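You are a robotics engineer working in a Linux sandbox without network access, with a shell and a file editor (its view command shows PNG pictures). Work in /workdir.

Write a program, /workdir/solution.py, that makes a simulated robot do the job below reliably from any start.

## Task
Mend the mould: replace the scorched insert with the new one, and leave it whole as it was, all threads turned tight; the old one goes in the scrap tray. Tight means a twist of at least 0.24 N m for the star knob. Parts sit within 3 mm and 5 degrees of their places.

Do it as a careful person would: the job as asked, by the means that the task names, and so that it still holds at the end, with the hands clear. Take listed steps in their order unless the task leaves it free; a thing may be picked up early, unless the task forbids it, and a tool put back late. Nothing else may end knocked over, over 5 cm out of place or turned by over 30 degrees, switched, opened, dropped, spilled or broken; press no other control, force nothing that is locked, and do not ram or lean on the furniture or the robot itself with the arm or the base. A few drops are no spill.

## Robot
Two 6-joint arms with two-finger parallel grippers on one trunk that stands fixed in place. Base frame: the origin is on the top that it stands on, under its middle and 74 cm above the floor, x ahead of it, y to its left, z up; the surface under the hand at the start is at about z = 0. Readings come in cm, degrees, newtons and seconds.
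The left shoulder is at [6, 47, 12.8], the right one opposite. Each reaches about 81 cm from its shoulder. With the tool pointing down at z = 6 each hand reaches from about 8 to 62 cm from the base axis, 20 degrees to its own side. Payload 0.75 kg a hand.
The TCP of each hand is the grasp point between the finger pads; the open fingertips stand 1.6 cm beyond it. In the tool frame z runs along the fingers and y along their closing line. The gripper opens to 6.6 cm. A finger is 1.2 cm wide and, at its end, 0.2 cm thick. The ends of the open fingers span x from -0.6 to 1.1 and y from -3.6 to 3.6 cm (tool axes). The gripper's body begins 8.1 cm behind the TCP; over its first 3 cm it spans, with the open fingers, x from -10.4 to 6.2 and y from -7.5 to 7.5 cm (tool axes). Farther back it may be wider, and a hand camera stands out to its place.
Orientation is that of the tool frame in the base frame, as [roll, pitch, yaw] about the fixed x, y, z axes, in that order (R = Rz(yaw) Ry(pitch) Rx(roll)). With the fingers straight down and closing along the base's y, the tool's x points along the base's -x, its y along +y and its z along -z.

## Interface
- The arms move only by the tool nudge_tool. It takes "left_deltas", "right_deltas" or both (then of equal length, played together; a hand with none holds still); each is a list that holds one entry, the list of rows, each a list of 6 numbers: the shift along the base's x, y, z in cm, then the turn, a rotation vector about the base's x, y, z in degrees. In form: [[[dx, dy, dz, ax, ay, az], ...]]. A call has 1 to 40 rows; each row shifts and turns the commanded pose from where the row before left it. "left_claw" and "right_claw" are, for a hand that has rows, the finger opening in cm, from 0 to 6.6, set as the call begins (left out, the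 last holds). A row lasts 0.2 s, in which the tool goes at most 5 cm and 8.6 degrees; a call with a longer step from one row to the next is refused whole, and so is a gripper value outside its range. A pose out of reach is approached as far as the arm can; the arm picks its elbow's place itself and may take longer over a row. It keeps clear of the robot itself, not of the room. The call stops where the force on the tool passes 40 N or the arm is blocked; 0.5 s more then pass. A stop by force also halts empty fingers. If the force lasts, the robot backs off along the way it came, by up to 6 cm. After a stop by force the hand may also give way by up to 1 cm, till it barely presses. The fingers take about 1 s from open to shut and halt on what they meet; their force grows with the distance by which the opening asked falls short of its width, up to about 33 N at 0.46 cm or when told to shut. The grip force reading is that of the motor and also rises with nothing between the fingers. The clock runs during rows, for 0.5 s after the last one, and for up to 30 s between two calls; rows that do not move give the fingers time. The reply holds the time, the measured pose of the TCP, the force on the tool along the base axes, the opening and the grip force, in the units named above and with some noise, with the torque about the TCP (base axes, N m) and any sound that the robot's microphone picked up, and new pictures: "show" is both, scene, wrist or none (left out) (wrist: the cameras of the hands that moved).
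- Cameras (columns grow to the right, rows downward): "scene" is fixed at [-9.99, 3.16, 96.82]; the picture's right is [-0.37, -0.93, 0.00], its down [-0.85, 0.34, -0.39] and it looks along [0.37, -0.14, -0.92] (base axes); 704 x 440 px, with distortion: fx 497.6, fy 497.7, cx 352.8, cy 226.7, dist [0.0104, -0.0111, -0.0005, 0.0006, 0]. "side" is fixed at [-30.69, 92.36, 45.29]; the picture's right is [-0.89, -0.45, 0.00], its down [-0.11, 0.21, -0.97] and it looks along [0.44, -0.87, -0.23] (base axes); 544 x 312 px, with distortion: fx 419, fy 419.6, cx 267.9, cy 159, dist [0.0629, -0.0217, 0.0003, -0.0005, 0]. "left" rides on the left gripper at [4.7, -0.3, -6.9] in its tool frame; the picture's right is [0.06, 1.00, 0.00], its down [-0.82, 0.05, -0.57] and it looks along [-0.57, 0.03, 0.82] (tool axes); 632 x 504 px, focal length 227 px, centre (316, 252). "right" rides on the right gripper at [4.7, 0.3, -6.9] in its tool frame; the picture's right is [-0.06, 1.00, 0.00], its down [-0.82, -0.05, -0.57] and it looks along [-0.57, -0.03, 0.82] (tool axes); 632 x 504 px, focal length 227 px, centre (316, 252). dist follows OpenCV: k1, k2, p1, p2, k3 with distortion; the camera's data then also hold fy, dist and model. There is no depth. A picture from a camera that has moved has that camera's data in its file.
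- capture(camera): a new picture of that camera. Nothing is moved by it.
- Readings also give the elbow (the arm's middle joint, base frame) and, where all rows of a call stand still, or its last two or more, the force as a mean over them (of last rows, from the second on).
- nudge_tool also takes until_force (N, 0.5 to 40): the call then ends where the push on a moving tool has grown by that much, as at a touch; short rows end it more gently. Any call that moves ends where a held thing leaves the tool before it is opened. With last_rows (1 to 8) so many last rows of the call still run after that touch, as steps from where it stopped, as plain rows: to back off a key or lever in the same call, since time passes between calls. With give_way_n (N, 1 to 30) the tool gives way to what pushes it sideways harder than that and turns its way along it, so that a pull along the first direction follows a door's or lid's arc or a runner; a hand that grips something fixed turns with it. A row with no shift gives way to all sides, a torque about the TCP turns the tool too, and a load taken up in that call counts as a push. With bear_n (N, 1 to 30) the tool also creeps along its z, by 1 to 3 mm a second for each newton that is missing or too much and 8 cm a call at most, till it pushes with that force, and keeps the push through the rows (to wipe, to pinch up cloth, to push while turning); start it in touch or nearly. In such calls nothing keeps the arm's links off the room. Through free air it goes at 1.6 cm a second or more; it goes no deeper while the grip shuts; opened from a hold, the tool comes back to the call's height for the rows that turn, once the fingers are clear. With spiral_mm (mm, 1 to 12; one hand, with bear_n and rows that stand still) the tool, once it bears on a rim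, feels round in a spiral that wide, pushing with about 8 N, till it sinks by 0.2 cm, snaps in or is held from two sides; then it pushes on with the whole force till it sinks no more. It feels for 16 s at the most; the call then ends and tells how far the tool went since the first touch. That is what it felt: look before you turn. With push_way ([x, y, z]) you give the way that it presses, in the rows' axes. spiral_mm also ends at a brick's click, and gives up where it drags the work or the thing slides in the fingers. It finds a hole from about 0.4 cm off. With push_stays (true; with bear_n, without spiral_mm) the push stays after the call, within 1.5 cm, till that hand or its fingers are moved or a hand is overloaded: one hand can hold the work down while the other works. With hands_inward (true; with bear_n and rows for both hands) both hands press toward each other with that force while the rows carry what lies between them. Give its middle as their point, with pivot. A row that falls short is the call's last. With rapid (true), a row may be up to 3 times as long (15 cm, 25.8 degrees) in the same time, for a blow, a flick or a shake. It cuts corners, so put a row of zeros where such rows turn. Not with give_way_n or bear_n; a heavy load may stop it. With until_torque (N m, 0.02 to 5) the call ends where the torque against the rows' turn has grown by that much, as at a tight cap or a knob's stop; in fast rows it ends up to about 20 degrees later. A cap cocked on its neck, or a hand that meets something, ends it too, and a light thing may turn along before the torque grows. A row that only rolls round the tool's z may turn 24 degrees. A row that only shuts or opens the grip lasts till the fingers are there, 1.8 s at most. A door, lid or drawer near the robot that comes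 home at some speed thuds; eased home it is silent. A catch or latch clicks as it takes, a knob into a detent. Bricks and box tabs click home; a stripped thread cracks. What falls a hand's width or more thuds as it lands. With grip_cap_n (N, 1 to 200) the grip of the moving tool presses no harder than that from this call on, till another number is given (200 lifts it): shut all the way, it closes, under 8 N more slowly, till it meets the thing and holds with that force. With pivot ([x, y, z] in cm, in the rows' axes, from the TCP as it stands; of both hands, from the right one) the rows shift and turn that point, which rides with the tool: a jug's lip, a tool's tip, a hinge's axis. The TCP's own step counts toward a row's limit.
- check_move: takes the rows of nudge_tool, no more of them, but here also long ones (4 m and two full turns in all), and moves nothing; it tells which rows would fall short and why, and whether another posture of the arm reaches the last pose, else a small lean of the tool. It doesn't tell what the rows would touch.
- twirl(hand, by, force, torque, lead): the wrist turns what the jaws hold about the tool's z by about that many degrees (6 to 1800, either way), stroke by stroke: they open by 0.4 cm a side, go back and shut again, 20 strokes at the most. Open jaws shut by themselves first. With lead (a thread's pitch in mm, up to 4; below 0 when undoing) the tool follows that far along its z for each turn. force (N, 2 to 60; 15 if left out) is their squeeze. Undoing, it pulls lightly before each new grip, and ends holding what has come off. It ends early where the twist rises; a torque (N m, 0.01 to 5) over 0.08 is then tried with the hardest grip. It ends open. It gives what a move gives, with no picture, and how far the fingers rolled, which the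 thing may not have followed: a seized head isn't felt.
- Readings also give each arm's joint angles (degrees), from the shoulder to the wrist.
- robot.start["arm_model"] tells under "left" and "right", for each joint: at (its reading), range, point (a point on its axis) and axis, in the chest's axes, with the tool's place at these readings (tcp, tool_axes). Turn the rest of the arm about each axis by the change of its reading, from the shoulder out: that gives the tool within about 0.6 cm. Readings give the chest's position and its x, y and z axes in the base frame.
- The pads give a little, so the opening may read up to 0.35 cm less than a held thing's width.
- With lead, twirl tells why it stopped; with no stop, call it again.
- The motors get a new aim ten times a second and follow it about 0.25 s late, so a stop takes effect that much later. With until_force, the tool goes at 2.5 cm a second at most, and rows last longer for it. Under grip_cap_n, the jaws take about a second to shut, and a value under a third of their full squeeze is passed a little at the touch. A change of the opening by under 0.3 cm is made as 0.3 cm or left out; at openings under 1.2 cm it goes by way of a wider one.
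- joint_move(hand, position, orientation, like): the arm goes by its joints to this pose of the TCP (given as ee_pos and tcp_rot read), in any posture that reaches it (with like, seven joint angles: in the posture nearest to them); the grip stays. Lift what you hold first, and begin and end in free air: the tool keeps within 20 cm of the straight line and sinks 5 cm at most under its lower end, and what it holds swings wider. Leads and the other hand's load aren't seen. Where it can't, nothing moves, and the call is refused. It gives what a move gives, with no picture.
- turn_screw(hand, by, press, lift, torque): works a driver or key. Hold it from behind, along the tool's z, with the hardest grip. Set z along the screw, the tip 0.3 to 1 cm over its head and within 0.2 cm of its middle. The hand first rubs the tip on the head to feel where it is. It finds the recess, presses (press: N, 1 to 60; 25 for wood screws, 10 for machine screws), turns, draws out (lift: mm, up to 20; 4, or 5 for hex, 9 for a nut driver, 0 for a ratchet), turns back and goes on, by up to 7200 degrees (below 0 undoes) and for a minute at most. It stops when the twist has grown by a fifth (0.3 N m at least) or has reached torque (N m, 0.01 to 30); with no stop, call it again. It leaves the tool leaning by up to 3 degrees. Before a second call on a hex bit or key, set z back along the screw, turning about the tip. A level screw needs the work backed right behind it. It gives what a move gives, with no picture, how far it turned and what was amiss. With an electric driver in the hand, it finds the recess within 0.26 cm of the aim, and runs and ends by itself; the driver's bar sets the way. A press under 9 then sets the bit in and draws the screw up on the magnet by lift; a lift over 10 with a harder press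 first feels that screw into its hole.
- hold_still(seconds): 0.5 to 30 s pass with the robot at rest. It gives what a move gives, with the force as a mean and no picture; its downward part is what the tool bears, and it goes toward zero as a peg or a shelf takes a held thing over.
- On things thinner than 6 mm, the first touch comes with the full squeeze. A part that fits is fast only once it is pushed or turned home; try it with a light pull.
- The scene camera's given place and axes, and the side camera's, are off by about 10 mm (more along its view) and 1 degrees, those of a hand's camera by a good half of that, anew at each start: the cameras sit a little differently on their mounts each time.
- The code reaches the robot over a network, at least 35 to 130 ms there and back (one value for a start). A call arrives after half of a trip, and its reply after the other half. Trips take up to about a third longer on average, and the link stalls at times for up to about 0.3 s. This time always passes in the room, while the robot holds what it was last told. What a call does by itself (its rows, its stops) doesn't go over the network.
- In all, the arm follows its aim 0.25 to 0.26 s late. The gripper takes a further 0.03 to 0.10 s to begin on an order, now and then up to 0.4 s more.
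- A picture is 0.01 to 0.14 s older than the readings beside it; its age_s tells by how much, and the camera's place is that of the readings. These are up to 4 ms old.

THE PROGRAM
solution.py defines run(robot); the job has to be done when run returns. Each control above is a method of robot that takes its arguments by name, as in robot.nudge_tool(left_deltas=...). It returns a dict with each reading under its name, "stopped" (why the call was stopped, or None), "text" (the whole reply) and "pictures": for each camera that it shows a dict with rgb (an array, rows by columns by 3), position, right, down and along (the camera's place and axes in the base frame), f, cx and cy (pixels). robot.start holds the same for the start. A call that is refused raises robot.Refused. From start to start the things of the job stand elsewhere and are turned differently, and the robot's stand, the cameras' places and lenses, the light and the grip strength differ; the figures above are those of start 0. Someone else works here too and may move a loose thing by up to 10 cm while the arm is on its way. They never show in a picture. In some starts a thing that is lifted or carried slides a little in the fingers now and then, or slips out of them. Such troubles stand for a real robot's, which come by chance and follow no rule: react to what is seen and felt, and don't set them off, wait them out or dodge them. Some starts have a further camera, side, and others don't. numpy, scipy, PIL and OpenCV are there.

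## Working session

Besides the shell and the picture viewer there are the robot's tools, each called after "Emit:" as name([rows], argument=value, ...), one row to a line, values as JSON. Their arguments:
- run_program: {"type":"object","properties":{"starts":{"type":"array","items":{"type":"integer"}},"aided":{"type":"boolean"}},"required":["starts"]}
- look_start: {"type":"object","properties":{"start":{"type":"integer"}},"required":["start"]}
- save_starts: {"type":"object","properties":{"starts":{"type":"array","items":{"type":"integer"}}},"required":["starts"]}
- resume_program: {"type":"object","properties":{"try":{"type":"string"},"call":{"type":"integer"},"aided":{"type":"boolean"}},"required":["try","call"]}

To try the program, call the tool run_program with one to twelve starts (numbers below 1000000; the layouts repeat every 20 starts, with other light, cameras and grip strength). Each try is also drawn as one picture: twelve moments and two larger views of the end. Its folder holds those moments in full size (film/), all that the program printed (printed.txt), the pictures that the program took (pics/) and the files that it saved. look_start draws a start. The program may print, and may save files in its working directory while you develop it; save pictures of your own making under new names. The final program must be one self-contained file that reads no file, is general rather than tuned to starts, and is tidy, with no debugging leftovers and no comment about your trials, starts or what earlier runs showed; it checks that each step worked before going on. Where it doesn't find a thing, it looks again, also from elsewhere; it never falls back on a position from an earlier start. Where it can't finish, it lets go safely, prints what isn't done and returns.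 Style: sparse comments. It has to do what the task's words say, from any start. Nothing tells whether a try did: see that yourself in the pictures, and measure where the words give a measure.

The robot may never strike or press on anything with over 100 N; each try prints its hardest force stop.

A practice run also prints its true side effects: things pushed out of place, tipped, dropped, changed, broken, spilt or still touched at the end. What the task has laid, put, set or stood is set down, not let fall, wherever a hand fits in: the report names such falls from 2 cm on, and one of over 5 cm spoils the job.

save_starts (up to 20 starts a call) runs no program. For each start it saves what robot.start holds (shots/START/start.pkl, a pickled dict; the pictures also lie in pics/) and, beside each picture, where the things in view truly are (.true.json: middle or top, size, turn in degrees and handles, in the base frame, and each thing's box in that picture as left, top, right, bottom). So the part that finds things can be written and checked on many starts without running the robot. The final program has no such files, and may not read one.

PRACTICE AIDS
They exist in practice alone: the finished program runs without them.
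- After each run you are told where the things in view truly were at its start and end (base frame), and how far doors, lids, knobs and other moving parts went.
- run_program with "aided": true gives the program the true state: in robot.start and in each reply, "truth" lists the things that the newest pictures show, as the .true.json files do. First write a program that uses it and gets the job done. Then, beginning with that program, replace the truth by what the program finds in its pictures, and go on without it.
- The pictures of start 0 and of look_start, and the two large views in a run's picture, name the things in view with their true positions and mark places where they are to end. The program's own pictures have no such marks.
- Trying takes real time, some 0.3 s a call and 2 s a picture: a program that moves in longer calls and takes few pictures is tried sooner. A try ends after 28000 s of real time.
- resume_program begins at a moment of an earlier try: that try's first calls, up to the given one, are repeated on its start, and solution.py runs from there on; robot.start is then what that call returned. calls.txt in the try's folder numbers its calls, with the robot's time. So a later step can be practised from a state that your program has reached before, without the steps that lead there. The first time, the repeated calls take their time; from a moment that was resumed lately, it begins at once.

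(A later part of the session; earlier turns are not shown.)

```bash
        note('mount', arm.mount[:3, 3], match)
        arm.go(arm.rest)
        if match < 0.25:
            raise Trouble('the fingers are not seen clearly')

    def survey(self):
        """Find the mould, the tray, the new insert and the free table."""
        for arm in self.arms:
            self.calibrate(arm)
        self.mould.shape, self.mould.pose, self.table = self.mould_shape(), None, None
        views, seen = [], []
        places = grid(np.arange(8, 44), np.arange(-20, 21)).reshape(-1, 3)
        for arm in self.arms:
            own, arm.located = [], False
            for pair in (((30, 12), (13, 12)), ((22, 3), (22, 22))):
                for x, y in pair:
                    arm.go(hand_down([x, y * arm.side, 30], 0), speed=3)
                    own.append(arm.look())
                arm.bare = np.nanmedian(own[1].tones(grid(np.arange(4, 24), np.arange(-30, 31))), (0, 1))
                fits = [(search(view, self.mould, places, spread=(1, 1, 1, 4, 4, 4)), view) for view in own[-2:]]
                fit, view = max(fits, key=lambda pair: pair[0].match * pair[0].count)
                note('mould', fit.pose is not None and untwist(fit.pose), fit.match)
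                if fit.match > 0.3:
                    seen.append((view, fit.pose @ upright(0, 0, 0, 180 * round(yaw_of(fit.pose) / 180))))
                    break
            views += own
            arm.go(arm.rest, speed=3)
        if not seen:
            raise Trouble('the mould was not found')
        middles = [view.tool[:3, 3] - level(T)[:3, :3] @ apply(inv(T), view.tool[:3, 3]) for view, T in seen]
        self.mould.pose = upright(*np.mean(middles, 0)[:2], 0, np.mean([yaw_of(T) for _, T in seen]))
        for view, T in seen:
            view.arm.error = gap(view.read, self.mould.pose @ inv(T) @ view.tool)
        self.anchor()
        self.map_table(views)

    def anchor(self):
        """Turn and shift the mould's pose so that both hands' travels over it agree with their readings."""
        travels, last = [], []
        for arm in self.arms:
            marks = []
            for y in (12, 3):
                arm.go(hand_down(self.mould.pose[:3, 3] + [-1, y * arm.side, 16], 0), speed=3)
                if not self.locate(arm, arm.look()):
                    raise Trouble('the mould was not found')
                marks.append([complex(*arm.read[:2, 3]), complex(*arm.pose[:2, 3])])
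            read, true = np.diff(marks, axis=0)[0]
            travels.append(read / true)
            last.append(arm.read)
            arm.go(arm.rest, speed=3)
            arm.parked = True
        turned = self.mould.pose @ upright(0, 0, 0, np.angle(sum(travels), deg=True))
        for arm, read in zip(self.arms, last):
            arm.error = gap(read, turned @ inv(self.mould.pose) @ moved(read, arm.error))
        shift = np.r_[np.mean([arm.error[:2] for arm in self.arms], 0), 0]
        self.mould.pose = shifted(turned, -shift)
        for arm in self.arms:
            arm.error[:3] -= shift
        note('anchor', untwist(self.mould.pose), [arm.error for arm in self.arms])

    def map_table(self, views):
        for view in views:
            view.place(moved(view.read, view.arm.error), view.arm.mount)
            fit = best_fit(view, self.mould.shape, self.mould.pose, [0.3] * 3 + [1.2] * 3, 15, about=frame(view.tool[:3, 3]))
            if fit.match > 0.35 and fit.count > 200:
                view.place(self.mould.pose @ inv(fit.pose) @ view.tool, view.arm.mount)
        self.table = Table()
        self.table.add(views, self.known())
        places = self.table.CELLS[(self.table.ground < 11) & (self.table.draw(self.known()) == 0)]
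        for thing in (self.tray, self.new):
            fit = max((search(view, thing, places) for view in views), key=lambda fit: fit.match * np.sqrt(fit.count))
            note(thing.name, fit.pose is not None and untwist(fit.pose), fit.match, fit.count)
            thing.pose, thing.lost = (level(fit.pose), False) if fit.match > 0.3 else (None, True)
        self.table.add([], self.known())
        for thing in (self.tray, self.new):
            if thing.lost:
                self.find(thing)

    def room_for_plate(self):
        """The hand that is to take the plate off, and the room that it will need on the table."""
        arms, hold = self.arms_at(self.mould.pose), inv(hand_down([0, 0, self.plate.grip], 0))
        options = [(arm, self.spot_for(arm, self.plate, hold, self.mould.pose, [arm])) for arm in arms]
        options = [(arm, spot) for arm, spot in options if spot is not None]
        if not options:
            return arms[0], []
        arm, spot = min(options, key=lambda o: norm(gap(self.mould.pose, o[1])[:2]) + o[0].distance(self.mould.pose) / 2)
        return arm, bodies(PLATE[:1], spot)

    def wind(self, arm, to):
        """Roll the open hand until its last joint stands at this angle."""
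        arm.roll(to - arm.q[5] * arm.side)

    def follow(self, arm, knob):
        """Centre the open fingers on a knob again, if they have drifted."""
        def goal():
            return hand_down(self.pose_of(knob)[:3, 3] + [0, 0, knob.grip], yaw_of(arm.pose))

        miss = gap(arm.pose, goal())
        if norm(miss[:2]) > 0.25 or abs(miss[2]) > 0.35:
            self.wind(arm, yaw_of(self.mould.pose) - arm.facing(arm.pose))
            self.track(arm)
            arm.settle(goal(), 0.09, 0.13)

    def stroke(self, arm, knob, by, **options):
        """Grip a knob and turn it; False if it resisted."""
        self.follow(arm, knob)
        self.wind(arm, 150 * np.sign(by) - by)
        self.grip(arm, knob, knob.sides[0][1])
        done = arm.roll(by, **options)
        note('stroke', arm.name, by, arm.opening, arm.twist, arm.force, arm.pose[:3, 3] - self.pose_of(knob)[:3, 3])
        self.turned(knob, by)
        return done

    def turned(self, knob, by):
        knob.undone = max(knob.undone + by, 0)
        knob.seat = shifted(knob.home, [0, 0, min(knob.undone, THREAD) / 360 * PITCH])

    def unscrew(self, knob):
        """Turn a knob until a light pull lifts it off."""
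        arm = self.arms_at(self.pose_of(knob))[0]
        self.close_in(arm, knob, 0)
        for k in range(16):
            self.stroke(arm, knob, 300 if k and knob.undone < THREAD else 180)
            if knob.undone > THREAD + 60:
                before = arm.pose
                if arm.feel(before[2, 3] + 0.7, firm=5.5):
                    knob.seat = shifted(knob.seat, arm.pose[:3, 3] - before[:3, 3])
                    self.take(arm, knob)
                    self.inspect(arm, arm.look())
                    return
                arm.relax()
            arm.claw(4.4)
        raise Trouble('a star knob does not come off')

    def undo(self, knob):
        takers, keep_free = self.arms_at(self.mould.pose @ knob.home), self.room_for_plate()[1]
        if knob.seat is not None:
            self.unscrew(knob)
        if not self.stands_ready(knob, takers):
            self.set_aside(knob, takers, keep_free)

    def open_mould(self):
        takers = self.arms_at(self.mould.pose) if self.plate.seat is None else [self.room_for_plate()[0]]
        if not self.stands_ready(self.plate, takers):
            self.set_aside(self.plate, takers)

    def find_scorched(self):
        arm = min(self.arms, key=lambda arm: arm.distance(self.tray.pose) + arm.distance(self.mould.pose))
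        face = np.array([[x, y, 2.4] for x in (-0.8, 0.8) for y in (-1.2, -0.4, 0.4, 1.2)])
        arm.claw(6.6)
        for x, y in ((0, 2), (-3, 6), (1, 4)):
            self.travel(arm, hand_down(self.mould.pose[:3, 3] + [x, y * arm.side, 13], yaw_of(self.mould.pose)))
            view = self.track(arm)
            tones = [view.tones(apply(self.pose_of(insert), face)) for insert in self.inserts]
            shine = np.median(np.array(tones) @ [0.5, 0, 1], axis=1)
            note('shine', shine)
            if np.median(shine) - shine.min() > 0.4:
                self.old = self.inserts[shine.argmin()]
                self.old.name, self.old.colour, self.new.home = 'scorched insert', 'brown', self.old.home
                return
        raise Trouble('no insert looks scorched')

    def scrapped(self):
        if self.old.seat is not None or self.old.lost or self.holder(self.old):
            return False
        middle = apply(inv(self.tray.pose) @ self.old.pose, [0, 0, self.old.middle])
        return (abs(middle) < [4.9, 3.4, 2.3]).all()

    def scrap(self):
        if self.scrapped():
            return
        arm = self.fetch(self.old, self.arms_at(self.tray.pose))
        rest = self.old.resting(arm.hold) if tilt_of(arm.hold) > 160 else hand_down([0, 0, 3], 0) @ arm.hold
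        rest = shifted(rest, [0, 0, TRAY_FLOOR - apply(rest, self.old.corners)[:, 2].min()])

        def goal(z, turn):
            return self.tray.pose @ upright(0, 0, z, turn) @ rest @ inv(arm.hold)

        def cost(turn):
            points = apply(goal(0, turn), HAND_BODY)
            room = min(self.table.clearance(self.table.heights(self.known()), points), trunk_clearance(points), 1.5)
            return abs(wrap(yaw_of(goal(0, turn)) - yaw_of(arm.pose))) / 400 - room + 99 * (not arm.reaches(goal(0, turn)))

        for _ in range(4):
            turn = min((90, 270, 0, 180), key=lambda turn: cost(turn) + (turn % 180 == 0) / 3)
            self.travel(arm, goal(4.2, turn))
            if self.sight(arm, self.tray) < 1.5:
                break
        else:
            raise Trouble('the scrap tray does not stay in one place')
        self.inspect(arm, arm.look())
        arm.go(goal(4.2, turn), goal(1.2, turn))
        if self.sight(arm, self.tray) > 1.5 or not self.lower(arm, TRAY_FLOOR) and self.foot(arm) > 1.5:
            raise Trouble('the scorched insert does not get into the tray')
        self.release(arm)
        self.withdraw(arm)
        self.sight(arm, self.tray)
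        self.sight(arm, self.old)
        if not self.scrapped():
            raise self.old.missing('is not in the tray')

    def hover(self, arm, heights, yaw):
        """Bring the held part over its home, looking again at each of these heights."""
        part = arm.held

        def goal(z):
            return self.mould.pose @ upright(*part.home[:2, 3], z, yaw) @ inv(arm.hold)

        for z in heights:
            if z > STUD_TOP + 1:
                self.travel(arm, goal(z))
                arm.sync()
            else:
                arm.settle(goal(z), 0.15, 0.2, 1.5)
            self.track(arm)
            if not part.square(arm.hold):
                raise Trouble(f'the {part.name} has slid in the fingers')
        arm.settle(goal(heights[-1]), 0.05, 0.15)

    def fit_new(self):
        if self.new.seat is not None:
            return
        arm = self.fetch(self.new, self.arms_at(self.mould.pose @ self.new.home))
        yaw = -90 * arm.side + 180 * round(yaw_of(arm.hold) / 180)
        self.hover(arm, (7.5, 4.5, 3.0), yaw)
        for k in range(4):
            if self.lower(arm, POCKET_FLOOR):
                break
            if k and self.foot(arm) < POCKET_RIM + 0.3:
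                arm.seek()
                note('spiral', self.foot(arm))
                if self.foot(arm) < POCKET_FLOOR + 0.35:
                    break
            self.raise_to(arm, 3.0)
            self.hover(arm, (3.0,), yaw)
        else:
            raise Trouble('the new insert does not go into its pocket')
        self.release(arm, self.new.home)
        arm.claw(6.6)
        self.check_home(arm, self.new)

    def raise_to(self, arm, height):
        arm.feel(arm.pose[2, 3] - self.foot(arm) + max(height, self.foot(arm) + 0.2), firm=8)

    def close_mould(self):
        if self.plate.seat is not None:
            return
        arm = self.fetch(self.plate, self.arms_at(self.mould.pose))
        self.hover(arm, (7.6, 6.5), 0)
        for _ in range(4):
            if self.lower(arm, PLATE_SEAT):
                break
            height = 5.3 if self.foot(arm) < 5.6 else 6.5
            self.raise_to(arm, height)
            self.hover(arm, (height,), 0)
        if self.foot(arm) > 5.6:
            raise Trouble('the top plate does not go over its studs')
        self.release(arm, self.plate.home)
        arm.go(shifted(arm.pose, [0, 0, 3]), claw=6.6)
        self.check_home(arm, self.plate)

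    def run_on(self, knob):
        """Start a knob on its stud and turn it down to half a turn short of the plate."""
        if knob.seat is not None:
            if knob.undone < 360:
                return
            self.unscrew(knob)
        stud = self.mould.pose @ knob.home
        arm = self.fetch(knob, self.arms_at(stud))
        for _ in range(3):
            self.hover(arm, (7.6, 6.6), arm.facing(stud) + 40 + yaw_of(hand_down([0, 0, 0], 0) @ arm.hold))
            self.lower(arm, STUD_TOP, step=0.12)
            arm.roll(-180, until_torque=0.25)
            note('started', arm.name, arm.opening, arm.twist, arm.force, self.foot(arm))
            if not arm.feel(arm.pose[2, 3] + 0.5, firm=5.5):
                break
        else:
            raise Trouble('a star knob does not catch on its thread')
        arm.let_go()
        knob.undone, knob.phase = THREAD, None
        self.turned(knob, -180)
        arm.relax()
        arm.claw(4.4)
        while knob.undone > 180:
            if not self.stroke(arm, knob, -300, until_torque=0.25):
                raise knob.missing('runs stiffly')
            arm.claw(4.4)

    def tighten(self, knob, torque, back=0):
        """Turn a knob in small steps until it resists with this torque; how far it went."""
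        arm = self.arms_at(self.pose_of(knob))[0]
        if norm(arm.pose[:3, 3] - self.pose_of(knob)[:3, 3] - [0, 0, knob.grip]) > 1:
            self.close_in(arm, knob, 0)
        total = 0
        out = []
        for _ in range(6):
            self.follow(arm, knob)
            # Gripped anew as it was let go, the knob isn't wrenched by the closing fingers.
            self.wind(arm, 4 + (150 if knob.phase is None else wrap(knob.phase - 60, 180) + 60))
            arm.roll(-4)
            friction = -arm.twist
            self.grip(arm, knob, knob.sides[0][1])
            while arm.q[5] * arm.side > -160 and -arm.twist < friction + torque:
                step = 10 if -arm.twist < friction + 0.07 and torque < 0.2 else 4
                arm.roll(-step)
                total += step
                out.append(round(float(-arm.twist), 2))
            tight = -arm.twist >= friction + torque
            arm.roll(back * tight - arm.twist * 15)
            knob.phase = arm.q[5] * arm.side
            arm.claw(4.4)
            if tight:
                note('tighten', arm.name, total, friction, arm.gripped, out)
                self.turned(knob, -THREAD)
                return total
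        raise Trouble('a star knob does not come tight')

    def fasten(self):
        """Draw both knobs down in turn, so that the plate stays flat."""
        first, second = self.knobs
        if any(knob.seat is None or knob.undone > 360 for knob in self.knobs):
            for knob in self.knobs:
                self.run_on(knob)
        if second.phase is None:
            self.tighten(second, 0.15, back=60)
            self.tighten(first, 0.15)
        self.tighten(second, 0.4)
        for k, knob in enumerate([first, second] * 3):
            if self.tighten(knob, 0.4) <= 24 and k:
                return
        raise Trouble('the star knobs do not stay tight')

    def finish(self):
        arm = next((arm for arm in self.arms if not arm.parked), self.arms_at(self.mould.pose)[0])
        self.withdraw(arm)
        if arm not in self.arms_at(self.mould.pose):
            arm = self.arms_at(self.mould.pose)[0]
        self.travel(arm, hand_down(self.mould.pose[:3, 3] + [0, 0, 12], yaw_of(self.mould.pose)))
        for part in self.knobs + [self.plate]:
            self.check_home(arm, part)
        self.park(arm)

    def steps(self):
        return [(self.survey,), (self.undo, self.knobs[0]), (self.undo, self.knobs[1]), (self.open_mould,), (self.find_scorched,),
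                (self.scrap,), (self.fit_new,), (self.close_mould,), (self.run_on, self.knobs[0]), (self.run_on, self.knobs[1]),
                (self.fasten,), (self.finish,)]

    def attempt(self, step, *args):
        for k in range(7):
            try:
                if k:
                    self.recover()
                return step(*args)
            except Trouble as trouble:
                note('trouble', trouble)
                last = trouble
        raise last
E
python3 - <<'E'
s=open('/workdir/dev/core.py').read()
s=s.replace("        self.planes = planes_of(self.corners)\n","        self.planes, self.solid = planes_of(self.corners), z1 > z0 + 0.02\n").replace("        if prism.z1 > prism.z0 + 0.02:","        if prism.solid:")
s=s.replace("[(T, prism.planes) for T, prism in blocks]","[(T, prism.planes) for T, prism in blocks if prism.solid]")
s=s.replace("        s = self.side\n        axes","        s, self.rest = self.side, hand_down([18, 33 * self.side, 20], -30 * self.side)\n        axes")
s=s.replace("""                self.command, self.aimed, self.meant, self.synced = self.read, self.q, self.q, False
""","""                self.unsync()
""")
s=s.replace('''    def let_go(self):''','''    def unsync(self):
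        self.command, self.aimed, self.meant, self.synced = self.read, self.q, self.q, False

    def let_go(self):''')
s=s.replace('''    def relax(self):''','''    def shift(self, *steps):
        """Move by plain shifts, as far as the arm can."""
        self.play([shifted(self.command, way) for way in np.cumsum(steps, 0)])
        aimed = self.chain.solve(self.command, self.q)
        self.aimed, self.meant, self.synced = self.q if aimed is None else aimed, self.q, False

    def seek(self):
        """Feel round for a hole under the held part, and push it in."""
        self.relax()
        self.send([[0.0] * 6] * 2, bear_n=8, spiral_mm=3)
        self.unsync()

    def relax(self):''')
open('/workdir/dev/core.py','w').write(s)
E
```

```text
(no output)
```

```bash
cd /workdir; ls; ls dev; wc -l dev/*.py; cat dev/core.py
```

```text
dev
m1.png
m2.png
pics
runs
shots
solution.py
start0
W.pkl
__pycache__
a1.py
a2.py
b1.pkl
b1.py
b2.pkl
b2.py
b3.pkl
b3.py
core.py
core_old.py
core_v1.py
data.py
dbg.py
drive.py
exp.py
f0.py
f1.pkl
f1.py
fl0.pkl
job.py
job_v1.py
kin.py
lay.py
mont.py
plot.py
rect.py
refine.py
rep.py
t1.py
t2.py
vis0.py
    17 dev/a1.py
    18 dev/a2.py
    28 dev/b1.py
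    27 dev/b2.py
    21 dev/b3.py
   708 dev/core.py
   509 dev/core_old.py
   645 dev/core_v1.py
    10 dev/data.py
    18 dev/dbg.py
    49 dev/drive.py
    60 dev/exp.py
    38 dev/f0.py
    99 dev/f1.py
  1065 dev/job.py
   746 dev/job_v1.py
    24 dev/kin.py
    21 dev/lay.py
    17 dev/mont.py
     7 dev/plot.py
    16 dev/rect.py
    44 dev/refine.py
    23 dev/rep.py
    21 dev/t1.py
    28 dev/t2.py
   103 dev/vis0.py
  4362 total
import cv2
import numpy as np
from scipy.spatial import ConvexHull
from scipy.spatial.transform import Rotation

inv = np.linalg.inv
norm = np.linalg.norm


def note(*words):
    HOOK[0](*words)


HOOK = [lambda *words: None]


# ---------------------------------------------------------------- poses (cm, degrees)

def rot(vector):
    return Rotation.from_rotvec(vector, degrees=True).as_matrix()


def turn_of(R):
    return Rotation.from_matrix(R).as_rotvec(degrees=True)


def frame(p=(0, 0, 0), R=None):
    T = np.eye(4)
    T[:3, 3] = p
    if R is not None:
        T[:3, :3] = R
    return T


def twist(x):
    return frame(x[:3], rot(x[3:]))


def untwist(T):
    return np.r_[T[:3, 3], turn_of(T[:3, :3])]


def upright(x, y, z=0.0, yaw=0.0):
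    return frame([x, y, z], rot([0, 0, yaw]))


def hand_down(p, yaw, lean=0.0):
    """Fingers down; at yaw 0 they close along y and the camera looks ahead."""
    return frame(p, rot([0, 0, yaw]) @ rot([0, 180 + lean, 0]))


def apply(T, points):
    return np.asarray(points, float) @ T[:3, :3].T + T[:3, 3]


def shifted(T, by):
    return frame(T[:3, 3] + by, T[:3, :3])


def gap(A, B):
    """Shift and turn, in base axes, that take pose A to pose B."""
    return np.r_[B[:3, 3] - A[:3, 3], turn_of(B[:3, :3] @ A[:3, :3].T)]


def moved(T, x):
    return frame(T[:3, 3] + x[:3], rot(x[3:]) @ T[:3, :3])


def yaw_of(T):
    return np.degrees(np.arctan2(-T[0, 1], T[1, 1]))


def tilt_of(T):
    return np.degrees(np.arccos(np.clip(T[2, 2], -1, 1)))


def wrap(angle, period=360.0):
    return (angle + period / 2) % period - period / 2


# ---------------------------------------------------------------- shapes

class Prism:
    """An outline drawn up from z0 to z1."""

    def __init__(self, outline, z0, z1, smooth=False, step=0.3):
        self.outline, self.z0, self.z1, self.smooth, self.step = np.array(outline, float), z0, z1, smooth, step
        self.corners = np.vstack([np.c_[self.outline, np.full(len(outline), z)] for z in (z0, z1)])
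        self.planes, self.solid = planes_of(self.corners), z1 > z0 + 0.02

    def edges(self, eye):
        """Points and directions of the edges that face the eye."""
        a = self.outline
        along = np.roll(a, -1, 0) - a
        length = norm(along, axis=1)
        along = along / length[:, None]
        offset = ((eye[:2] - a) * np.c_[along[:, 1], -along[:, 0]]).sum(1)
        front = offset > 0
        span = np.arctan2(eye[2] - self.z0, offset) - np.arctan2(eye[2] - self.z1, offset)
        wide = front & (span > 0.014)
        count = np.maximum(1, (length / self.step).astype(int))
        side = np.repeat(np.arange(len(a)), count)
        share = (np.arange(len(side)) - np.repeat(np.cumsum(count) - count, count) + 0.5) / count[side]
        xy = a[side] + along[side] * (length[side] * share)[:, None]
        flat = np.c_[along[side], np.zeros(len(side))]
        top = front[side] | (eye[2] > self.z1)
        foot = wide[side] | (eye[2] < self.z0)
        points = [np.c_[xy, np.full(len(xy), self.z1)][top], np.c_[xy, np.full(len(xy), self.z0)][foot]]
        ways = [flat[top], flat[foot]]
        posts = (front != np.roll(front, 1)) if self.smooth else (wide | np.roll(wide, 1))
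        n = max(1, int((self.z1 - self.z0) / self.step))
        for corner in a[posts]:
            points.append(np.c_[np.tile(corner, (n, 1)), self.z0 + (np.arange(n) + 0.5) / n * (self.z1 - self.z0)])
            ways.append(np.tile([0, 0, 1.0], (n, 1)))
        return np.vstack(points), np.vstack(ways)


def planes_of(corners):
    return np.unique(np.round(ConvexHull(corners).equations, 6), axis=0)


def box(x, y, z0, z1, at=(0, 0), step=0.3):
    return Prism(np.array([[-1, -1], [1, -1], [1, 1], [-1, 1]]) * [x / 2, y / 2] + at, z0, z1, step=step)


def disc(radius, z0, z1, at=(0, 0), n=24, lobe=0.0):
    a = np.arange(n) * 2 * np.pi / n
    r = radius + lobe * np.cos(6 * a)
    return Prism(np.c_[r * np.cos(a), r * np.sin(a)] + at, z0, z1, smooth=True)


def ring(radius, z, at=(0, 0), n=16):
    return disc(radius, z - 0.01, z, at, n)


def placed(shape, T):
    return [Prism(p.outline @ T[:2, :2].T + T[:2, 3], p.z0 + T[2, 3], p.z1 + T[2, 3], p.smooth) for p in shape]


def bodies(shape, T):
    return [(T, prism) for prism in shape]


def distance_to(blocks, points):
    """How far the nearest of the points lies outside all these bodies."""
    return min((apply(inv(T), points) @ prism.planes[:, :3].T + prism.planes[:, 3]).max(1).min() for T, prism in blocks)


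def hidden(points, eye, planes, grow):
    """Which points have the convex body, grown by a margin, between them and the eye."""
    start = planes[:, :3] @ eye + planes[:, 3] - grow
    slope = (points - eye) @ planes[:, :3].T
    with np.errstate(divide='ignore', invalid='ignore'):
        t = -start / slope
    return np.where(slope < 0, t, 0).max(1).clip(0) < np.where(slope > 0, t, 1).min(1).clip(None, 1)


# Silhouette edges of one finger, from its inner face outward: ends, samples, bright side.
FINGER_EDGES = [
    ([0.643, 0.009, 1.568], [-0.117, -0.003, 1.545], 4, 1),
    ([0.855, 0.225, 1.390], [1.620, 1.880, -2.399], 14, -1),
    ([-0.255, 0.035, 1.274], [-2.513, 0.649, -4.921], 20, 1),
    ([0.508, 0.428, -1.894], [0.950, 0.616, -4.114], 8, 1),
    ([0.952, 0.615, -4.273], [1.596, 0.698, -4.968], 8, 1),
    ([-0.291, 1.238, -1.586], [-0.935, 2.001, -3.193], 8, -1),
    ([0.593, 0.762, -5.567], [1.699, 0.781, -5.562], 8, -1),
]
FINGER_BODY = np.array([[0.8, 0, 1.6], [-0.25, 0, 1.6], [0.8, 0.2, 1.6], [-0.25, 0.2, 1.6], [1.65, 1.95, -2.4],
                        [-1.5, 2, -3], [-2.6, 0.55, -5], [1.2, 0.45, -5], [1.9, 4.2, -4.4], [-2, 4.2, -4.4],
                        [1.9, 4.2, -7], [-2.6, 0.6, -7]])

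# Sections of a finger: z, least and greatest x, thickness.
FINGER_SECTIONS = [(1.6, -0.3, 0.8, 0.2), (0.9, -0.5, 1.0, 0.5), (0.3, -0.7, 1.1, 0.8), (-1, -1.1, 1.4, 1.4),
                   (-2.4, -1.5, 1.7, 2.1), (-3.4, -2, 1.8, 3.1), (-4.4, -2.6, 1.9, 4.2)]
HAND_BODY = np.array([[x, y, z] for z in (-8.1, -11) for x in np.linspace(-10.4, 6.2, 7) for y in np.linspace(-7.5, 7.5, 5)]
                     + [[x, y, z] for z in (-15, -20) for x in (-5, 5) for y in (-5, 5)] + [[0, 0, -5], [5.5, 0, -6]])


def finger_points(opening):
    return np.array([[x, side * (opening / 2 + out), z] for z, x0, x1, thickness in FINGER_SECTIONS
                     for side in (1, -1) for x in (x0, (x0 + x1) / 2, x1) for out in (0, thickness)])


STUDS, POCKETS = (7.4, -7.4), (4.2, 1.4, -1.4, -4.2)
POCKET_FLOOR, POCKET_RIM, PLATE_SEAT, KNOB_SEAT, STUD_TOP = 1.4, 2.6, 3.8, 5.25, 6.1
PITCH, THREAD, TRAY_FLOOR = 0.125, 2160, 0.4
BOLSTER = [box(9, 19, 0, POCKET_RIM)]
RIMS = [box(3.1, 2.3, POCKET_RIM - 0.01, POCKET_RIM, (0, y)) for y in POCKETS]
STUD = [disc(0.5, POCKET_RIM, 4.9, n=12), disc(0.4, 4.9, STUD_TOP - 0.05, n=12)]
INSERT = [box(2.2, 3.0, 0, 2.4, step=0.15), ring(0.5, 2.4, (0, 0.8)), ring(0.5, 2.4, (0, -0.8))]
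PLATE = [box(5.6, 18.4, 0, 1.45), disc(1.35, 1.45, 3.53), ring(1.21, 3.7, n=24), ring(0.475, 3.7, n=12),
         ring(0.56, 1.45, (0, STUDS[0])), ring(0.56, 1.45, (0, STUDS[1]))]
KNOB = [disc(1.585, 1.05, 2.05, n=60, lobe=0.1), disc(0.98, 0, 1.05), disc(0.51, 2.24, 2.25, n=6)]
ROUND_KNOB = [disc(1.6, 1.05, 2.05), disc(0.98, 0, 1.05)]
TRAY_RIM = [box(11.8, 8.8, 2.79, 2.8)]
TRAY = ([box(11.8, 8.8, 0, TRAY_FLOOR)] + [box(11.8, 0.7, 0, 2.8, (0, y)) for y in (-4.05, 4.05)]
        + [box(0.7, 8.8, 0, 2.8, (x, 0)) for x in (-5.55, 5.55)])


# ---------------------------------------------------------------- pictures

SLIDE = 60


class View:
    """A picture with its camera pose and the bodies that may hide things in it."""

    def __init__(self, picture):
        self.rgb, self.f, self.maps = picture['rgb'], picture['f'], None
        self.centre = np.array([picture['cx'], picture['cy']]) - 0.5
        self.size = np.array(self.rgb.shape[1::-1])
        axes = np.array([picture['right'], picture['down'], picture['along']]).T
        self.pose = frame(picture['position'], Rotation.from_matrix(axes).as_matrix())
        tone = np.log(cv2.GaussianBlur(self.rgb.astype(np.float32), (0, 0), 1.2) + 8)
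        self.tone = np.dstack([tone.mean(2), tone[..., 0] - tone[..., 2], tone[..., 1] - tone[..., 2]])
        colour = cv2.GaussianBlur(self.rgb.astype(np.float32), (0, 0), 0.7)
        r, g, b = colour.transpose(2, 0, 1)
        light = colour.mean(2) + 25
        self.features = np.dstack([np.log(light), (b - r) / light, (g - (r + b) / 2) / light])

    def place(self, tool, mount):
        body = FINGER_BODY + [0, self.opening / 2, 0]
        self.tool, self.pose = tool, tool @ mount
        self.fingers = [(tool, planes_of(body * [1, s, 1])) for s in (1, -1)]

    def pixels(self, local):
        return local[..., :2] / np.maximum(local[..., 2:], 0.1) * self.f + self.centre

    def project(self, points):
        return self.pixels(apply(inv(self.pose), points))

    def rays(self, uv):
        uv = np.asarray(uv, float)
        return np.concatenate([(uv - self.centre) / self.f, np.ones(uv.shape[:-1] + (1,))], -1) @ self.pose[:3, :3].T

    def on_level(self, uv, z):
        ray, eye = self.rays(uv), self.pose[:3, 3]
        return eye + ray * ((z - eye[2]) / np.minimum(ray[..., 2:], -1e-3))

    def sees(self, points, blocks=(), margin=5):
        """Which base-frame points lie in the picture with nothing known before them."""
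        local = apply(inv(self.pose), points)
        uv = self.pixels(local)
        ok = (local[:, 2] > 2) & (uv > margin).all(1) & (uv < self.size - 1 - margin).all(1)
        for T, planes in self.fingers + [(T, prism.planes) for T, prism in blocks if prism.solid]:
            back = inv(T)
            ok[ok] = ~hidden(apply(back, points[ok]), apply(back, self.pose[:3, 3]), planes, 0.12)
        return ok

    def tones(self, points, blocks=()):
        """Brightness, redness and greenness at these points; nan where they are not seen."""
        flat = points.reshape(-1, 3)
        seen = self.sees(flat, blocks)
        u, v = np.round(self.project(flat[seen])).astype(int).T
        tones = np.full(flat.shape, np.nan)
        tones[seen] = self.tone[v, u]
        return tones.reshape(points.shape)

    def across(self, uv, normal, reach):
        """Change of the features along each normal, in half-pixel steps."""
        d = np.arange(-reach - 1, reach + 1.01, 0.5)
        tangent = np.c_[-normal[:, 1], normal[:, 0]]
        total = 0
        for k in (-1.5, 0, 1.5):
            at = ((uv + k * tangent)[:, None] + d[None, :, None] * normal[:, None]).astype(np.float32)
            total = total + cv2.remap(self.features, at[..., 0], at[..., 1], cv2.INTER_LINEAR,
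                                      borderMode=cv2.BORDER_REPLICATE)
        return d[2:-2], (total[:, 3:-1] - total[:, 1:-3]) / 3


def seen_edges(view, shape, T, blocks):
    eye = apply(inv(T), view.pose[:3, 3])
    edges = [prism.edges(eye) for prism in shape]
    points, ways = (np.vstack(part) for part in zip(*edges))
    owner = np.repeat(np.arange(len(shape)), [len(e[0]) for e in edges])
    ok = view.sees(apply(T, points), blocks)
    for k, prism in enumerate(shape):
        if prism.solid:
            test = ok & (owner != k)
            ok[test] = ~hidden(points[test], eye, prism.planes, -0.01)
    return points[ok], ways[ok]


def edge_normals(project, points, ways):
    uv = project(points)
    tangent = project(points + 0.01 * ways) - uv
    tangent /= norm(tangent, axis=1)[:, None] + 1e-12
    return uv, np.c_[tangent[:, 1], -tangent[:, 0]]


def nearest_peak(d, change, sigma):
    strength = (change / (change + 0.06)) ** 2
    peak = np.zeros_like(strength)
    peak[:, 1:-1] = (change[:, 1:-1] >= change[:, 2:]) & (change[:, 1:-1] > change[:, :-2])
    score = peak * strength * np.exp(-0.5 * (d / sigma) ** 2)
    k, i = np.clip(score.argmax(1), 1, len(d) - 2), np.arange(len(change))
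    a, b, c = change[i, k - 1], change[i, k], change[i, k + 1]
    return d[k] + 0.25 * np.clip((c - a) / np.maximum(2 * b - a - c, 1e-6), -1, 1), strength[i, k] * (score[i, k] > 0)


def robust_step(J, offset, weight, sigma, prior, x):
    step = np.zeros(len(x))
    for _ in range(6):
        w = weight / (1 + ((offset - J @ step) / (0.5 * sigma)) ** 2) / sigma ** 2
        H = J.T @ (J * w[:, None]) + prior
        step = np.linalg.solve(H, J.T @ (w * offset) - prior @ x)
    return step, float((weight * (abs(offset - J @ step) < 1)).mean())


class Fit:
    def __init__(self, pose, match=0.0, count=0, cost=0.0):
        self.pose, self.match, self.count = pose, match, count
        self.score = 0.2 * match * min(count, 200) - 3 * np.log1p(cost / 6)


def fit_shape(views, shape, guess, spread, blocks=(), start=None, about=None, sigmas=(5, 3.5, 2.5, 1.5, 1, 1)):
    """Lay the shape's edges on those of the pictures. Spread holds in the axes and at the origin of `about`."""
    about = guess if about is None else about
    rest = inv(about) @ guess
    x = np.zeros(6) if start is None else untwist(inv(about) @ start @ inv(rest))
    prior = np.diag(np.array(spread, float) ** -2)
    for sigma in sigmas:
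        T, *nearby = (about @ twist(x + 1e-3 * e) @ rest for e in np.eye(7, 6, -1))
        parts = []
        for view in views:
            points, ways = seen_edges(view, shape, T, blocks)
            if len(points) >= 12:
                uv, normal = edge_normals(lambda P: view.project(apply(T, P)), points, ways)
                d, change = view.across(uv, normal, int(2.5 * sigma + 1))
                J = np.array([((view.project(apply(N, points)) - uv) * normal).sum(1) for N in nearby]).T * 1e3
                parts.append((J, *nearest_peak(d, norm(change, axis=2), sigma)))
        if not parts:
            return Fit(guess)
        J, offset, weight = map(np.concatenate, zip(*parts))
        step, match = robust_step(J, offset, weight, sigma, prior, x)
        x = x + step
    return Fit(about @ twist(x) @ rest, match, len(J), float(x @ prior @ x))


def edge_maps(view):
    """Blurred edge strength for twelve directions of the edge's normal."""
    if view.maps is None:
        f = cv2.GaussianBlur(view.features, (0, 0), 1.2)
< truncated lines 413-475 >
...b - a) + [0, view.opening / 2, 0]
        return np.vstack([points * mirror, points])

    def normals(view, x):
        uv, normal = edge_normals(lambda P: view.pixels(apply(inv(moved(nominal, x)), P)), outline(view), ways)
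        return uv, normal * np.r_[bright, -bright][:, None]

    view = views[0]
    light = cv2.GaussianBlur(view.features[..., 0], (0, 0), 2.5)
    grid = np.mgrid[-1.8:1.9:0.2, -1.6:1.7:0.2, -1.8:1.9:0.3].reshape(3, -1).T
    uv = view.pixels((outline(view) - nominal[:3, 3] - grid[:, None]) @ nominal[:3, :3])
    normal = normals(view, np.zeros(6))[1]
    out, into = (np.clip(uv + k * normal, 0, view.size - 1).astype(int) for k in (4, -4))
    contrast = np.clip(light[out[..., 1], out[..., 0]] - light[into[..., 1], into[..., 0]], -0.3, 0.3).mean(1)
    x = np.r_[grid[contrast.argmax()], 0, 0, 0]
    for sigma in (6, 4, 3, 2, 1.5, 1, 1):
        J, offset, weight = [], [], []
        for view in views:
            uv, normal = normals(view, x)
            d, change = view.across(uv, normal, int(2.5 * sigma + 1))
            at, strength = nearest_peak(d, 0.5 * np.maximum(change[..., 0], 0), sigma)
            J.append(np.array([((normals(view, x + 1e-3 * e)[0] - uv) * normal).sum(1) for e in np.eye(6)]).T * 1e3)
            offset.append(at)
            weight.append(strength * ((uv > 4) & (uv < view.size - 5)).all(1))
        step, match = robust_step(np.vstack(J), np.concatenate(offset), np.concatenate(weight), sigma,
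                                  np.diag(spread ** -2), x)
        x = x + step
    return moved(nominal, x), match


# ---------------------------------------------------------------- arms

class Chain:
    """Kinematics of one arm."""
    JOINTS = [0, 1, 3, 4, 5, 6]

    def __init__(self, model, chest):
        self.zero = np.array(model['at'])[self.JOINTS]
        self.limits = np.array(model['range'])[self.JOINTS]
        self.points = apply(chest, np.array(model['point'])[self.JOINTS])
        axes = np.array(model['axis'])[self.JOINTS] @ chest[:3, :3].T
        self.axes = axes / norm(axes, axis=1)[:, None]
        self.tool = chest @ frame(model['tcp'], Rotation.from_matrix(np.array(model['tool_axes']).T).as_matrix())

    def forward(self, q):
        T, axes, points = np.eye(4), [], []
        for axis, point, R in zip(self.axes, self.points, rot(self.axes * (q - self.zero)[:, None])):
            axes.append(T[:3, :3] @ axis)
            points.append(apply(T, point))
            T = T @ frame(point - R @ point, R)
        T = T @ self.tool
        return T, np.c_[np.radians(np.cross(axes, T[:3, 3] - np.array(points))), axes].T

    def solve(self, goal, q):
        """Joint angles for the pose, near q; None if it is out of reach."""
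        for _ in range(60):
            T, J = self.forward(q)
            miss = gap(T, goal)
            if abs(miss).max() < 2e-3:
                return q
            step = J.T @ np.linalg.solve(J @ J.T + 1e-5 * np.eye(6), miss)
            q = q + step * min(1, 15 / abs(step).max())
        return None


class Trouble(Exception):
    pass


class Arm:
    """One arm. `read` is what its motors tell, `pose` where the hand truly is."""
    LEAST = np.array([[-0.8, -1.5, -1.5, -0.6, -0.8, -0.8], [0.6, 2.5, 1.0, 0.5, 0.6, 0.6]])
    WIDTH = np.array([[0.1, 1.0, 0.3, 0.05, 0.15, 0.1], [0.6, 4.5, 1.6, 0.4, 0.9, 0.7]])

    def __init__(self, robot, name):
        start = robot.start
        self.robot, self.name, self.side = robot, name, 1 if name == 'left' else -1
        self.chain = Chain(start['arm_model'][name], frame(start['chest position'], np.array(start['chest axes']).T))
        self.error = np.zeros(6)
        self.take(start)
        self.command, self.aimed, self.meant, self.home = self.read, self.q, self.q, self.q
        self.least, self.width = np.array([[-0.1, 0.15, -0.25, -0.05, -0.1, -0.15], [0.3, 2.6, 1.0, 0.15, 0.5, 0.3]])
        self.drag, self.synced, self.parked = {1: 3.3, -1: 2.0}, False, False
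        self.held, self.hold, self.gripped, self.weight, self.bare, self.located = None, None, 0.0, 0.0, None, False
        s, self.rest = self.side, hand_down([18, 33 * self.side, 20], -30 * self.side)
        axes = np.array([[0.06 * s, 0.998, 0], [-0.8165, 0.049 * s, -0.5753], [-0.5742, 0.0345 * s, 0.818]]).T
        self.mount = frame([4.7, -0.3 * s, -6.87], Rotation.from_matrix(axes).as_matrix())

    def take(self, reply):
        value = lambda key: reply[self.name + '_' + key]
        self.reply = reply
        self.read = frame(value('ee_pos'), Rotation.from_euler('xyz', value('tcp_rot'), degrees=True).as_matrix())
        angles = np.array(value('joint angles'))[Chain.JOINTS]
        exact = self.chain.solve(self.read, angles)
        self.q = angles if exact is None else exact
        self.opening = value('gripper_width')
        self.force = np.array(reply.get(self.name + '_mean force', value('contact_force')))
        self.twist = np.array(value('moment')) @ self.read[:3, 2]
        # The upward push as the shoulder feels it at the wrist, free of the elbow's friction.
        lever = self.chain.forward(self.q)[1][:, 1]
        lever = lever[:3] - np.cross(np.radians(lever[3:]), 20 * self.read[:3, 2])
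        self.push = lever @ self.force / lever[2]
        return reply

    @property
    def pose(self):
        return moved(self.read, self.error)

    def reading_for(self, pose):
        return frame(pose[:3, 3] - self.error[:3], rot(-self.error[3:]) @ pose[:3, :3])

    def look(self):
        reply = self.robot.nudge_tool(show='wrist', **{self.name + '_deltas': [[[0.0] * 6]]})
        view = View(self.take(reply)['pictures'][self.name])
        view.opening, view.arm, view.read = self.opening, self, self.read
        view.place(self.pose, self.mount)
        return view

    def send(self, rows, claw=None, **options):
        if claw is not None:
            options[self.name + '_claw'] = float(claw)
        for k in range(0, len(rows), 40):
            self.take(self.robot.nudge_tool(**{self.name + '_deltas': [rows[k:k + 40]]}, **options))
            if self.reply['stopped']:
                note('stopped', self.reply['stopped'])
                self.unsync()
            if self.held and self.opening < self.gripped - 0.6:
                raise self.let_go().missing('slipped out of the fingers')
            if self.reply['stopped']:
                return False
        return True

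    def unsync(self):
        self.command, self.aimed, self.meant, self.synced = self.read, self.q, self.q, False

    def let_go(self):
        thing = self.held
        thing.pose, self.held, self.weight = self.pose @ self.hold, None, 0.0
        return thing

    def play(self, poses, still=1, **options):
        """Command the readings in turn."""
        rows = []
        for pose in poses:
            step = gap(self.command, pose)
            n = int(max(norm(step[:3]) / 4.8, norm(step[3:]) / 8.3)) + 1
            rows += [list(map(float, step / n))] * n
            self.command = pose
        return self.send(rows + [[0.0] * 6] * still, **options)

    def sync(self):
        """Make the commanded pose known again, in free air."""
        if not self.synced:
            aimed = self.q - np.mean(self.lags(self.read), 0)
            T = self.chain.forward(aimed)[0]
            angles = Rotation.from_matrix(T[:3, :3]).as_euler('xyz', degrees=True)
            try:
                self.take(self.robot.joint_move(hand=self.name, position=T[:3, 3].tolist(), orientation=angles.tolist(),
                                                like=np.insert(aimed, 2, 0).tolist()))
                self.command, self.aimed, self.meant, self.synced = T, aimed, self.q, True
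            except self.robot.Refused as e:
                note('sync refused', e)

    def reach(self, read, q):
        """Joint angles within their ranges for this reading, or None."""
        roll = turn_of(self.chain.forward(q)[0][:3, :3].T @ read[:3, :3])[2]
        q = self.chain.solve(read, q - [0, 0, 0, 0, 0, roll * self.side])
        if q is None:
            return None
        q = np.r_[q[:5], wrap(q[5])]
        within = ((q > self.chain.limits[:, 0] + 3) & (q < self.chain.limits[:, 1] - 3)).all()
        return q if within and q[4] > 15 and abs(q[3]) < 110 else None

    def reaches(self, pose, back=7):
        """Whether the hand gets there, and that far back from it, without stretching."""
        found = (self.reach(self.reading_for(pose @ frame([0, 0, -z])), self.home) for z in {0, back})
        return all(q is not None and 28 < q[2] < 150 and q[4] > 25 for q in found)

    def distance(self, pose):
        return norm(pose[:2, 3] - self.chain.points[1, :2])

    def facing(self, pose):
        """The yaw at which the last joint stands in the middle of its range there."""
        return np.angle(complex(*(pose[:2, 3] - self.chain.points[1, :2])), deg=True)

    def path(self, goals, q, speed):
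        """Joint angles along straight lines through true poses."""
        here, path = self.chain.forward(q)[0], []
        for goal in map(self.reading_for, goals):
            end = self.reach(goal, q)
            if end is None:
                raise Trouble('a place is out of reach')
            roll = np.array([0, 0, (q[5] - end[5]) * self.side])
            way = gap(here, goal @ frame(R=rot(-roll)))
            n = int(max(norm(way[:3]) / speed, (norm(way[3:]) + norm(roll)) / 7.5)) + 1
            for k in range(1, n + 1):
                q = self.chain.solve(moved(here, way * k / n) @ frame(R=rot(roll * k / n)), q)
                if q is None:
                    raise Trouble('a place is out of reach')
                path.append(q)
            here = goal
        return path

    def lags(self, pose):
        """How far each joint trails its command after turning up, and after turning down."""
        width, weight = self.width.copy(), self.weight
        width[1] *= (self.distance(pose) + 1.2 * weight) / 50
        low = self.least + [0, 0.2 * weight, 0, 0, 0, 0]
        return low, low + width

    def go(self, *goals, speed=2.0, blind=False, **options):
        """Move through true poses, taking up each joint's play on the way.
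        A blind move goes on from the last goal, wherever the hand has got to."""
        q = before = self.meant if blind else self.q
        lag, poses = q - self.aimed, []
        for after in self.path(goals, q, speed):
            last, q = after - q, after
            edge = np.where(last > 0, *self.lags(self.chain.forward(q)[0]))
            lag = lag + np.clip(abs(last) / 0.1, 0, 1) * (edge - lag)
            poses.append(self.chain.forward(q - lag)[0])
        self.aimed, self.meant = q - lag, q
        done = self.play(poses, **options)
        if done and not blind:
            self.learn(self.q - before, last)
        return done

    def learn(self, travel, last):
        """After a free move each joint rests at one end of its play, against its friction."""
        lag, (low, high) = self.q - self.aimed, self.lags(self.read)
        way = np.where((abs(travel).max() > 6) & (abs(last) > 0.15), np.sign(last), np.sign(travel) * (abs(travel) > 0.2))
        note('learn', self.name, self.q, travel, last, lag, low, high, self.weight, self.push)
        rate = np.array([0.4, 0.7, 0.5, 0.4, 0.4, 0.4])
        up = rate * (lag - low) * ((way > 0) | (lag < low))
        down = rate * (lag - high) * ((way < 0) | (lag > high))
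        self.least = np.clip(self.least + up, *self.LEAST)
        self.width = np.clip(self.width + (down - up * [1, 0, 1, 1, 1, 1]) * self.width / (high - low), *self.WIDTH)
        if abs(last[1]) > 0.3:
            way = -int(np.sign(last[1]))
            drag = -way * (self.push + self.weight) * self.distance(self.read) / 50
            self.drag[way] += 0.4 * (np.clip(drag, 0, 10) - self.drag[way])

    def shift(self, *steps):
        """Move by plain shifts, as far as the arm can."""
        self.play([shifted(self.command, way) for way in np.cumsum(steps, 0)])
        aimed = self.chain.solve(self.command, self.q)
        self.aimed, self.meant, self.synced = self.q if aimed is None else aimed, self.q, False

    def seek(self):
        """Feel round for a hole under the held part, and push it in."""
        self.relax()
        self.send([[0.0] * 6] * 2, bear_n=8, spiral_mm=3)
        self.unsync()

    def relax(self):
        """Stop pressing on whatever the hand touches, without moving."""
        low, high = self.lags(self.read)
        self.aimed, self.meant = self.q - np.clip(self.q - self.aimed, 0.8 * low + 0.2 * high, 0.2 * low + 0.8 * high), self.q
        self.play([self.chain.forward(self.aimed)[0]])

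    def feel(self, height, firm=4.5, step=0.2):
        """Creep straight up or down to this height; False if something holds the hand back first."""
        self.meant = self.q
        goal, way = self.pose, 1 if height > self.pose[2, 3] else -1
        for _ in range(int(abs(height - goal[2, 3]) / step) + 10):
            goal = shifted(goal, [0, 0, way * step])
            self.go(goal, blind=True, still=2)
            resistance = -way * (self.push + self.weight) - self.drag[way] * 50 / self.distance(self.read)
            note('  feel', self.name, way, gap(goal, self.pose), 'z', self.pose[2, 3], 'res', resistance, 'F', self.force)
            if resistance > firm:
                break
            if way * (height - self.pose[2, 3]) < 0.05:
                return True
        return False

    def settle(self, goal, across=0.06, height=0.12, angle=0.8, tries=12):
        """Correct until the hand rests within the limits; the joints stick and slip."""
        for k in range(tries + 1):
            miss = gap(self.pose, goal)
            ease = 1 + max(0, k - 5) / 6
            if norm(miss[:2]) < across * ease and abs(miss[2]) < height * ease and norm(miss[3:]) < angle * ease:
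                note('settled', self.name, k, miss)
                return True
            if k < tries:
                self.go(goal)
        note('unsettled', self.name, miss)
        return False

    def roll(self, by, step=23.5, **options):
        """Turn the last joint alone; positive is anticlockwise from above."""
        n, axis = int(abs(by) / step) + 1, -self.command[:3, 2]
        self.command = frame(self.command[:3, 3], rot(axis * by) @ self.command[:3, :3])
        change = np.r_[0, 0, 0, 0, 0, by * self.side]
        self.aimed, self.meant = self.aimed + change, self.meant + change
        return self.send([[0.0, 0.0, 0.0] + (axis * by / n).tolist()] * n + [[0.0] * 6], **options)

    def claw(self, opening):
        self.play([], claw=opening)
        return self.opening

    def outline(self):
        """Points on the outside of the hand and of what it holds, in the tool frame."""
        points = np.vstack([finger_points(self.opening), HAND_BODY])
        return np.vstack([points, apply(self.hold, self.held.points)]) if self.held else points
```

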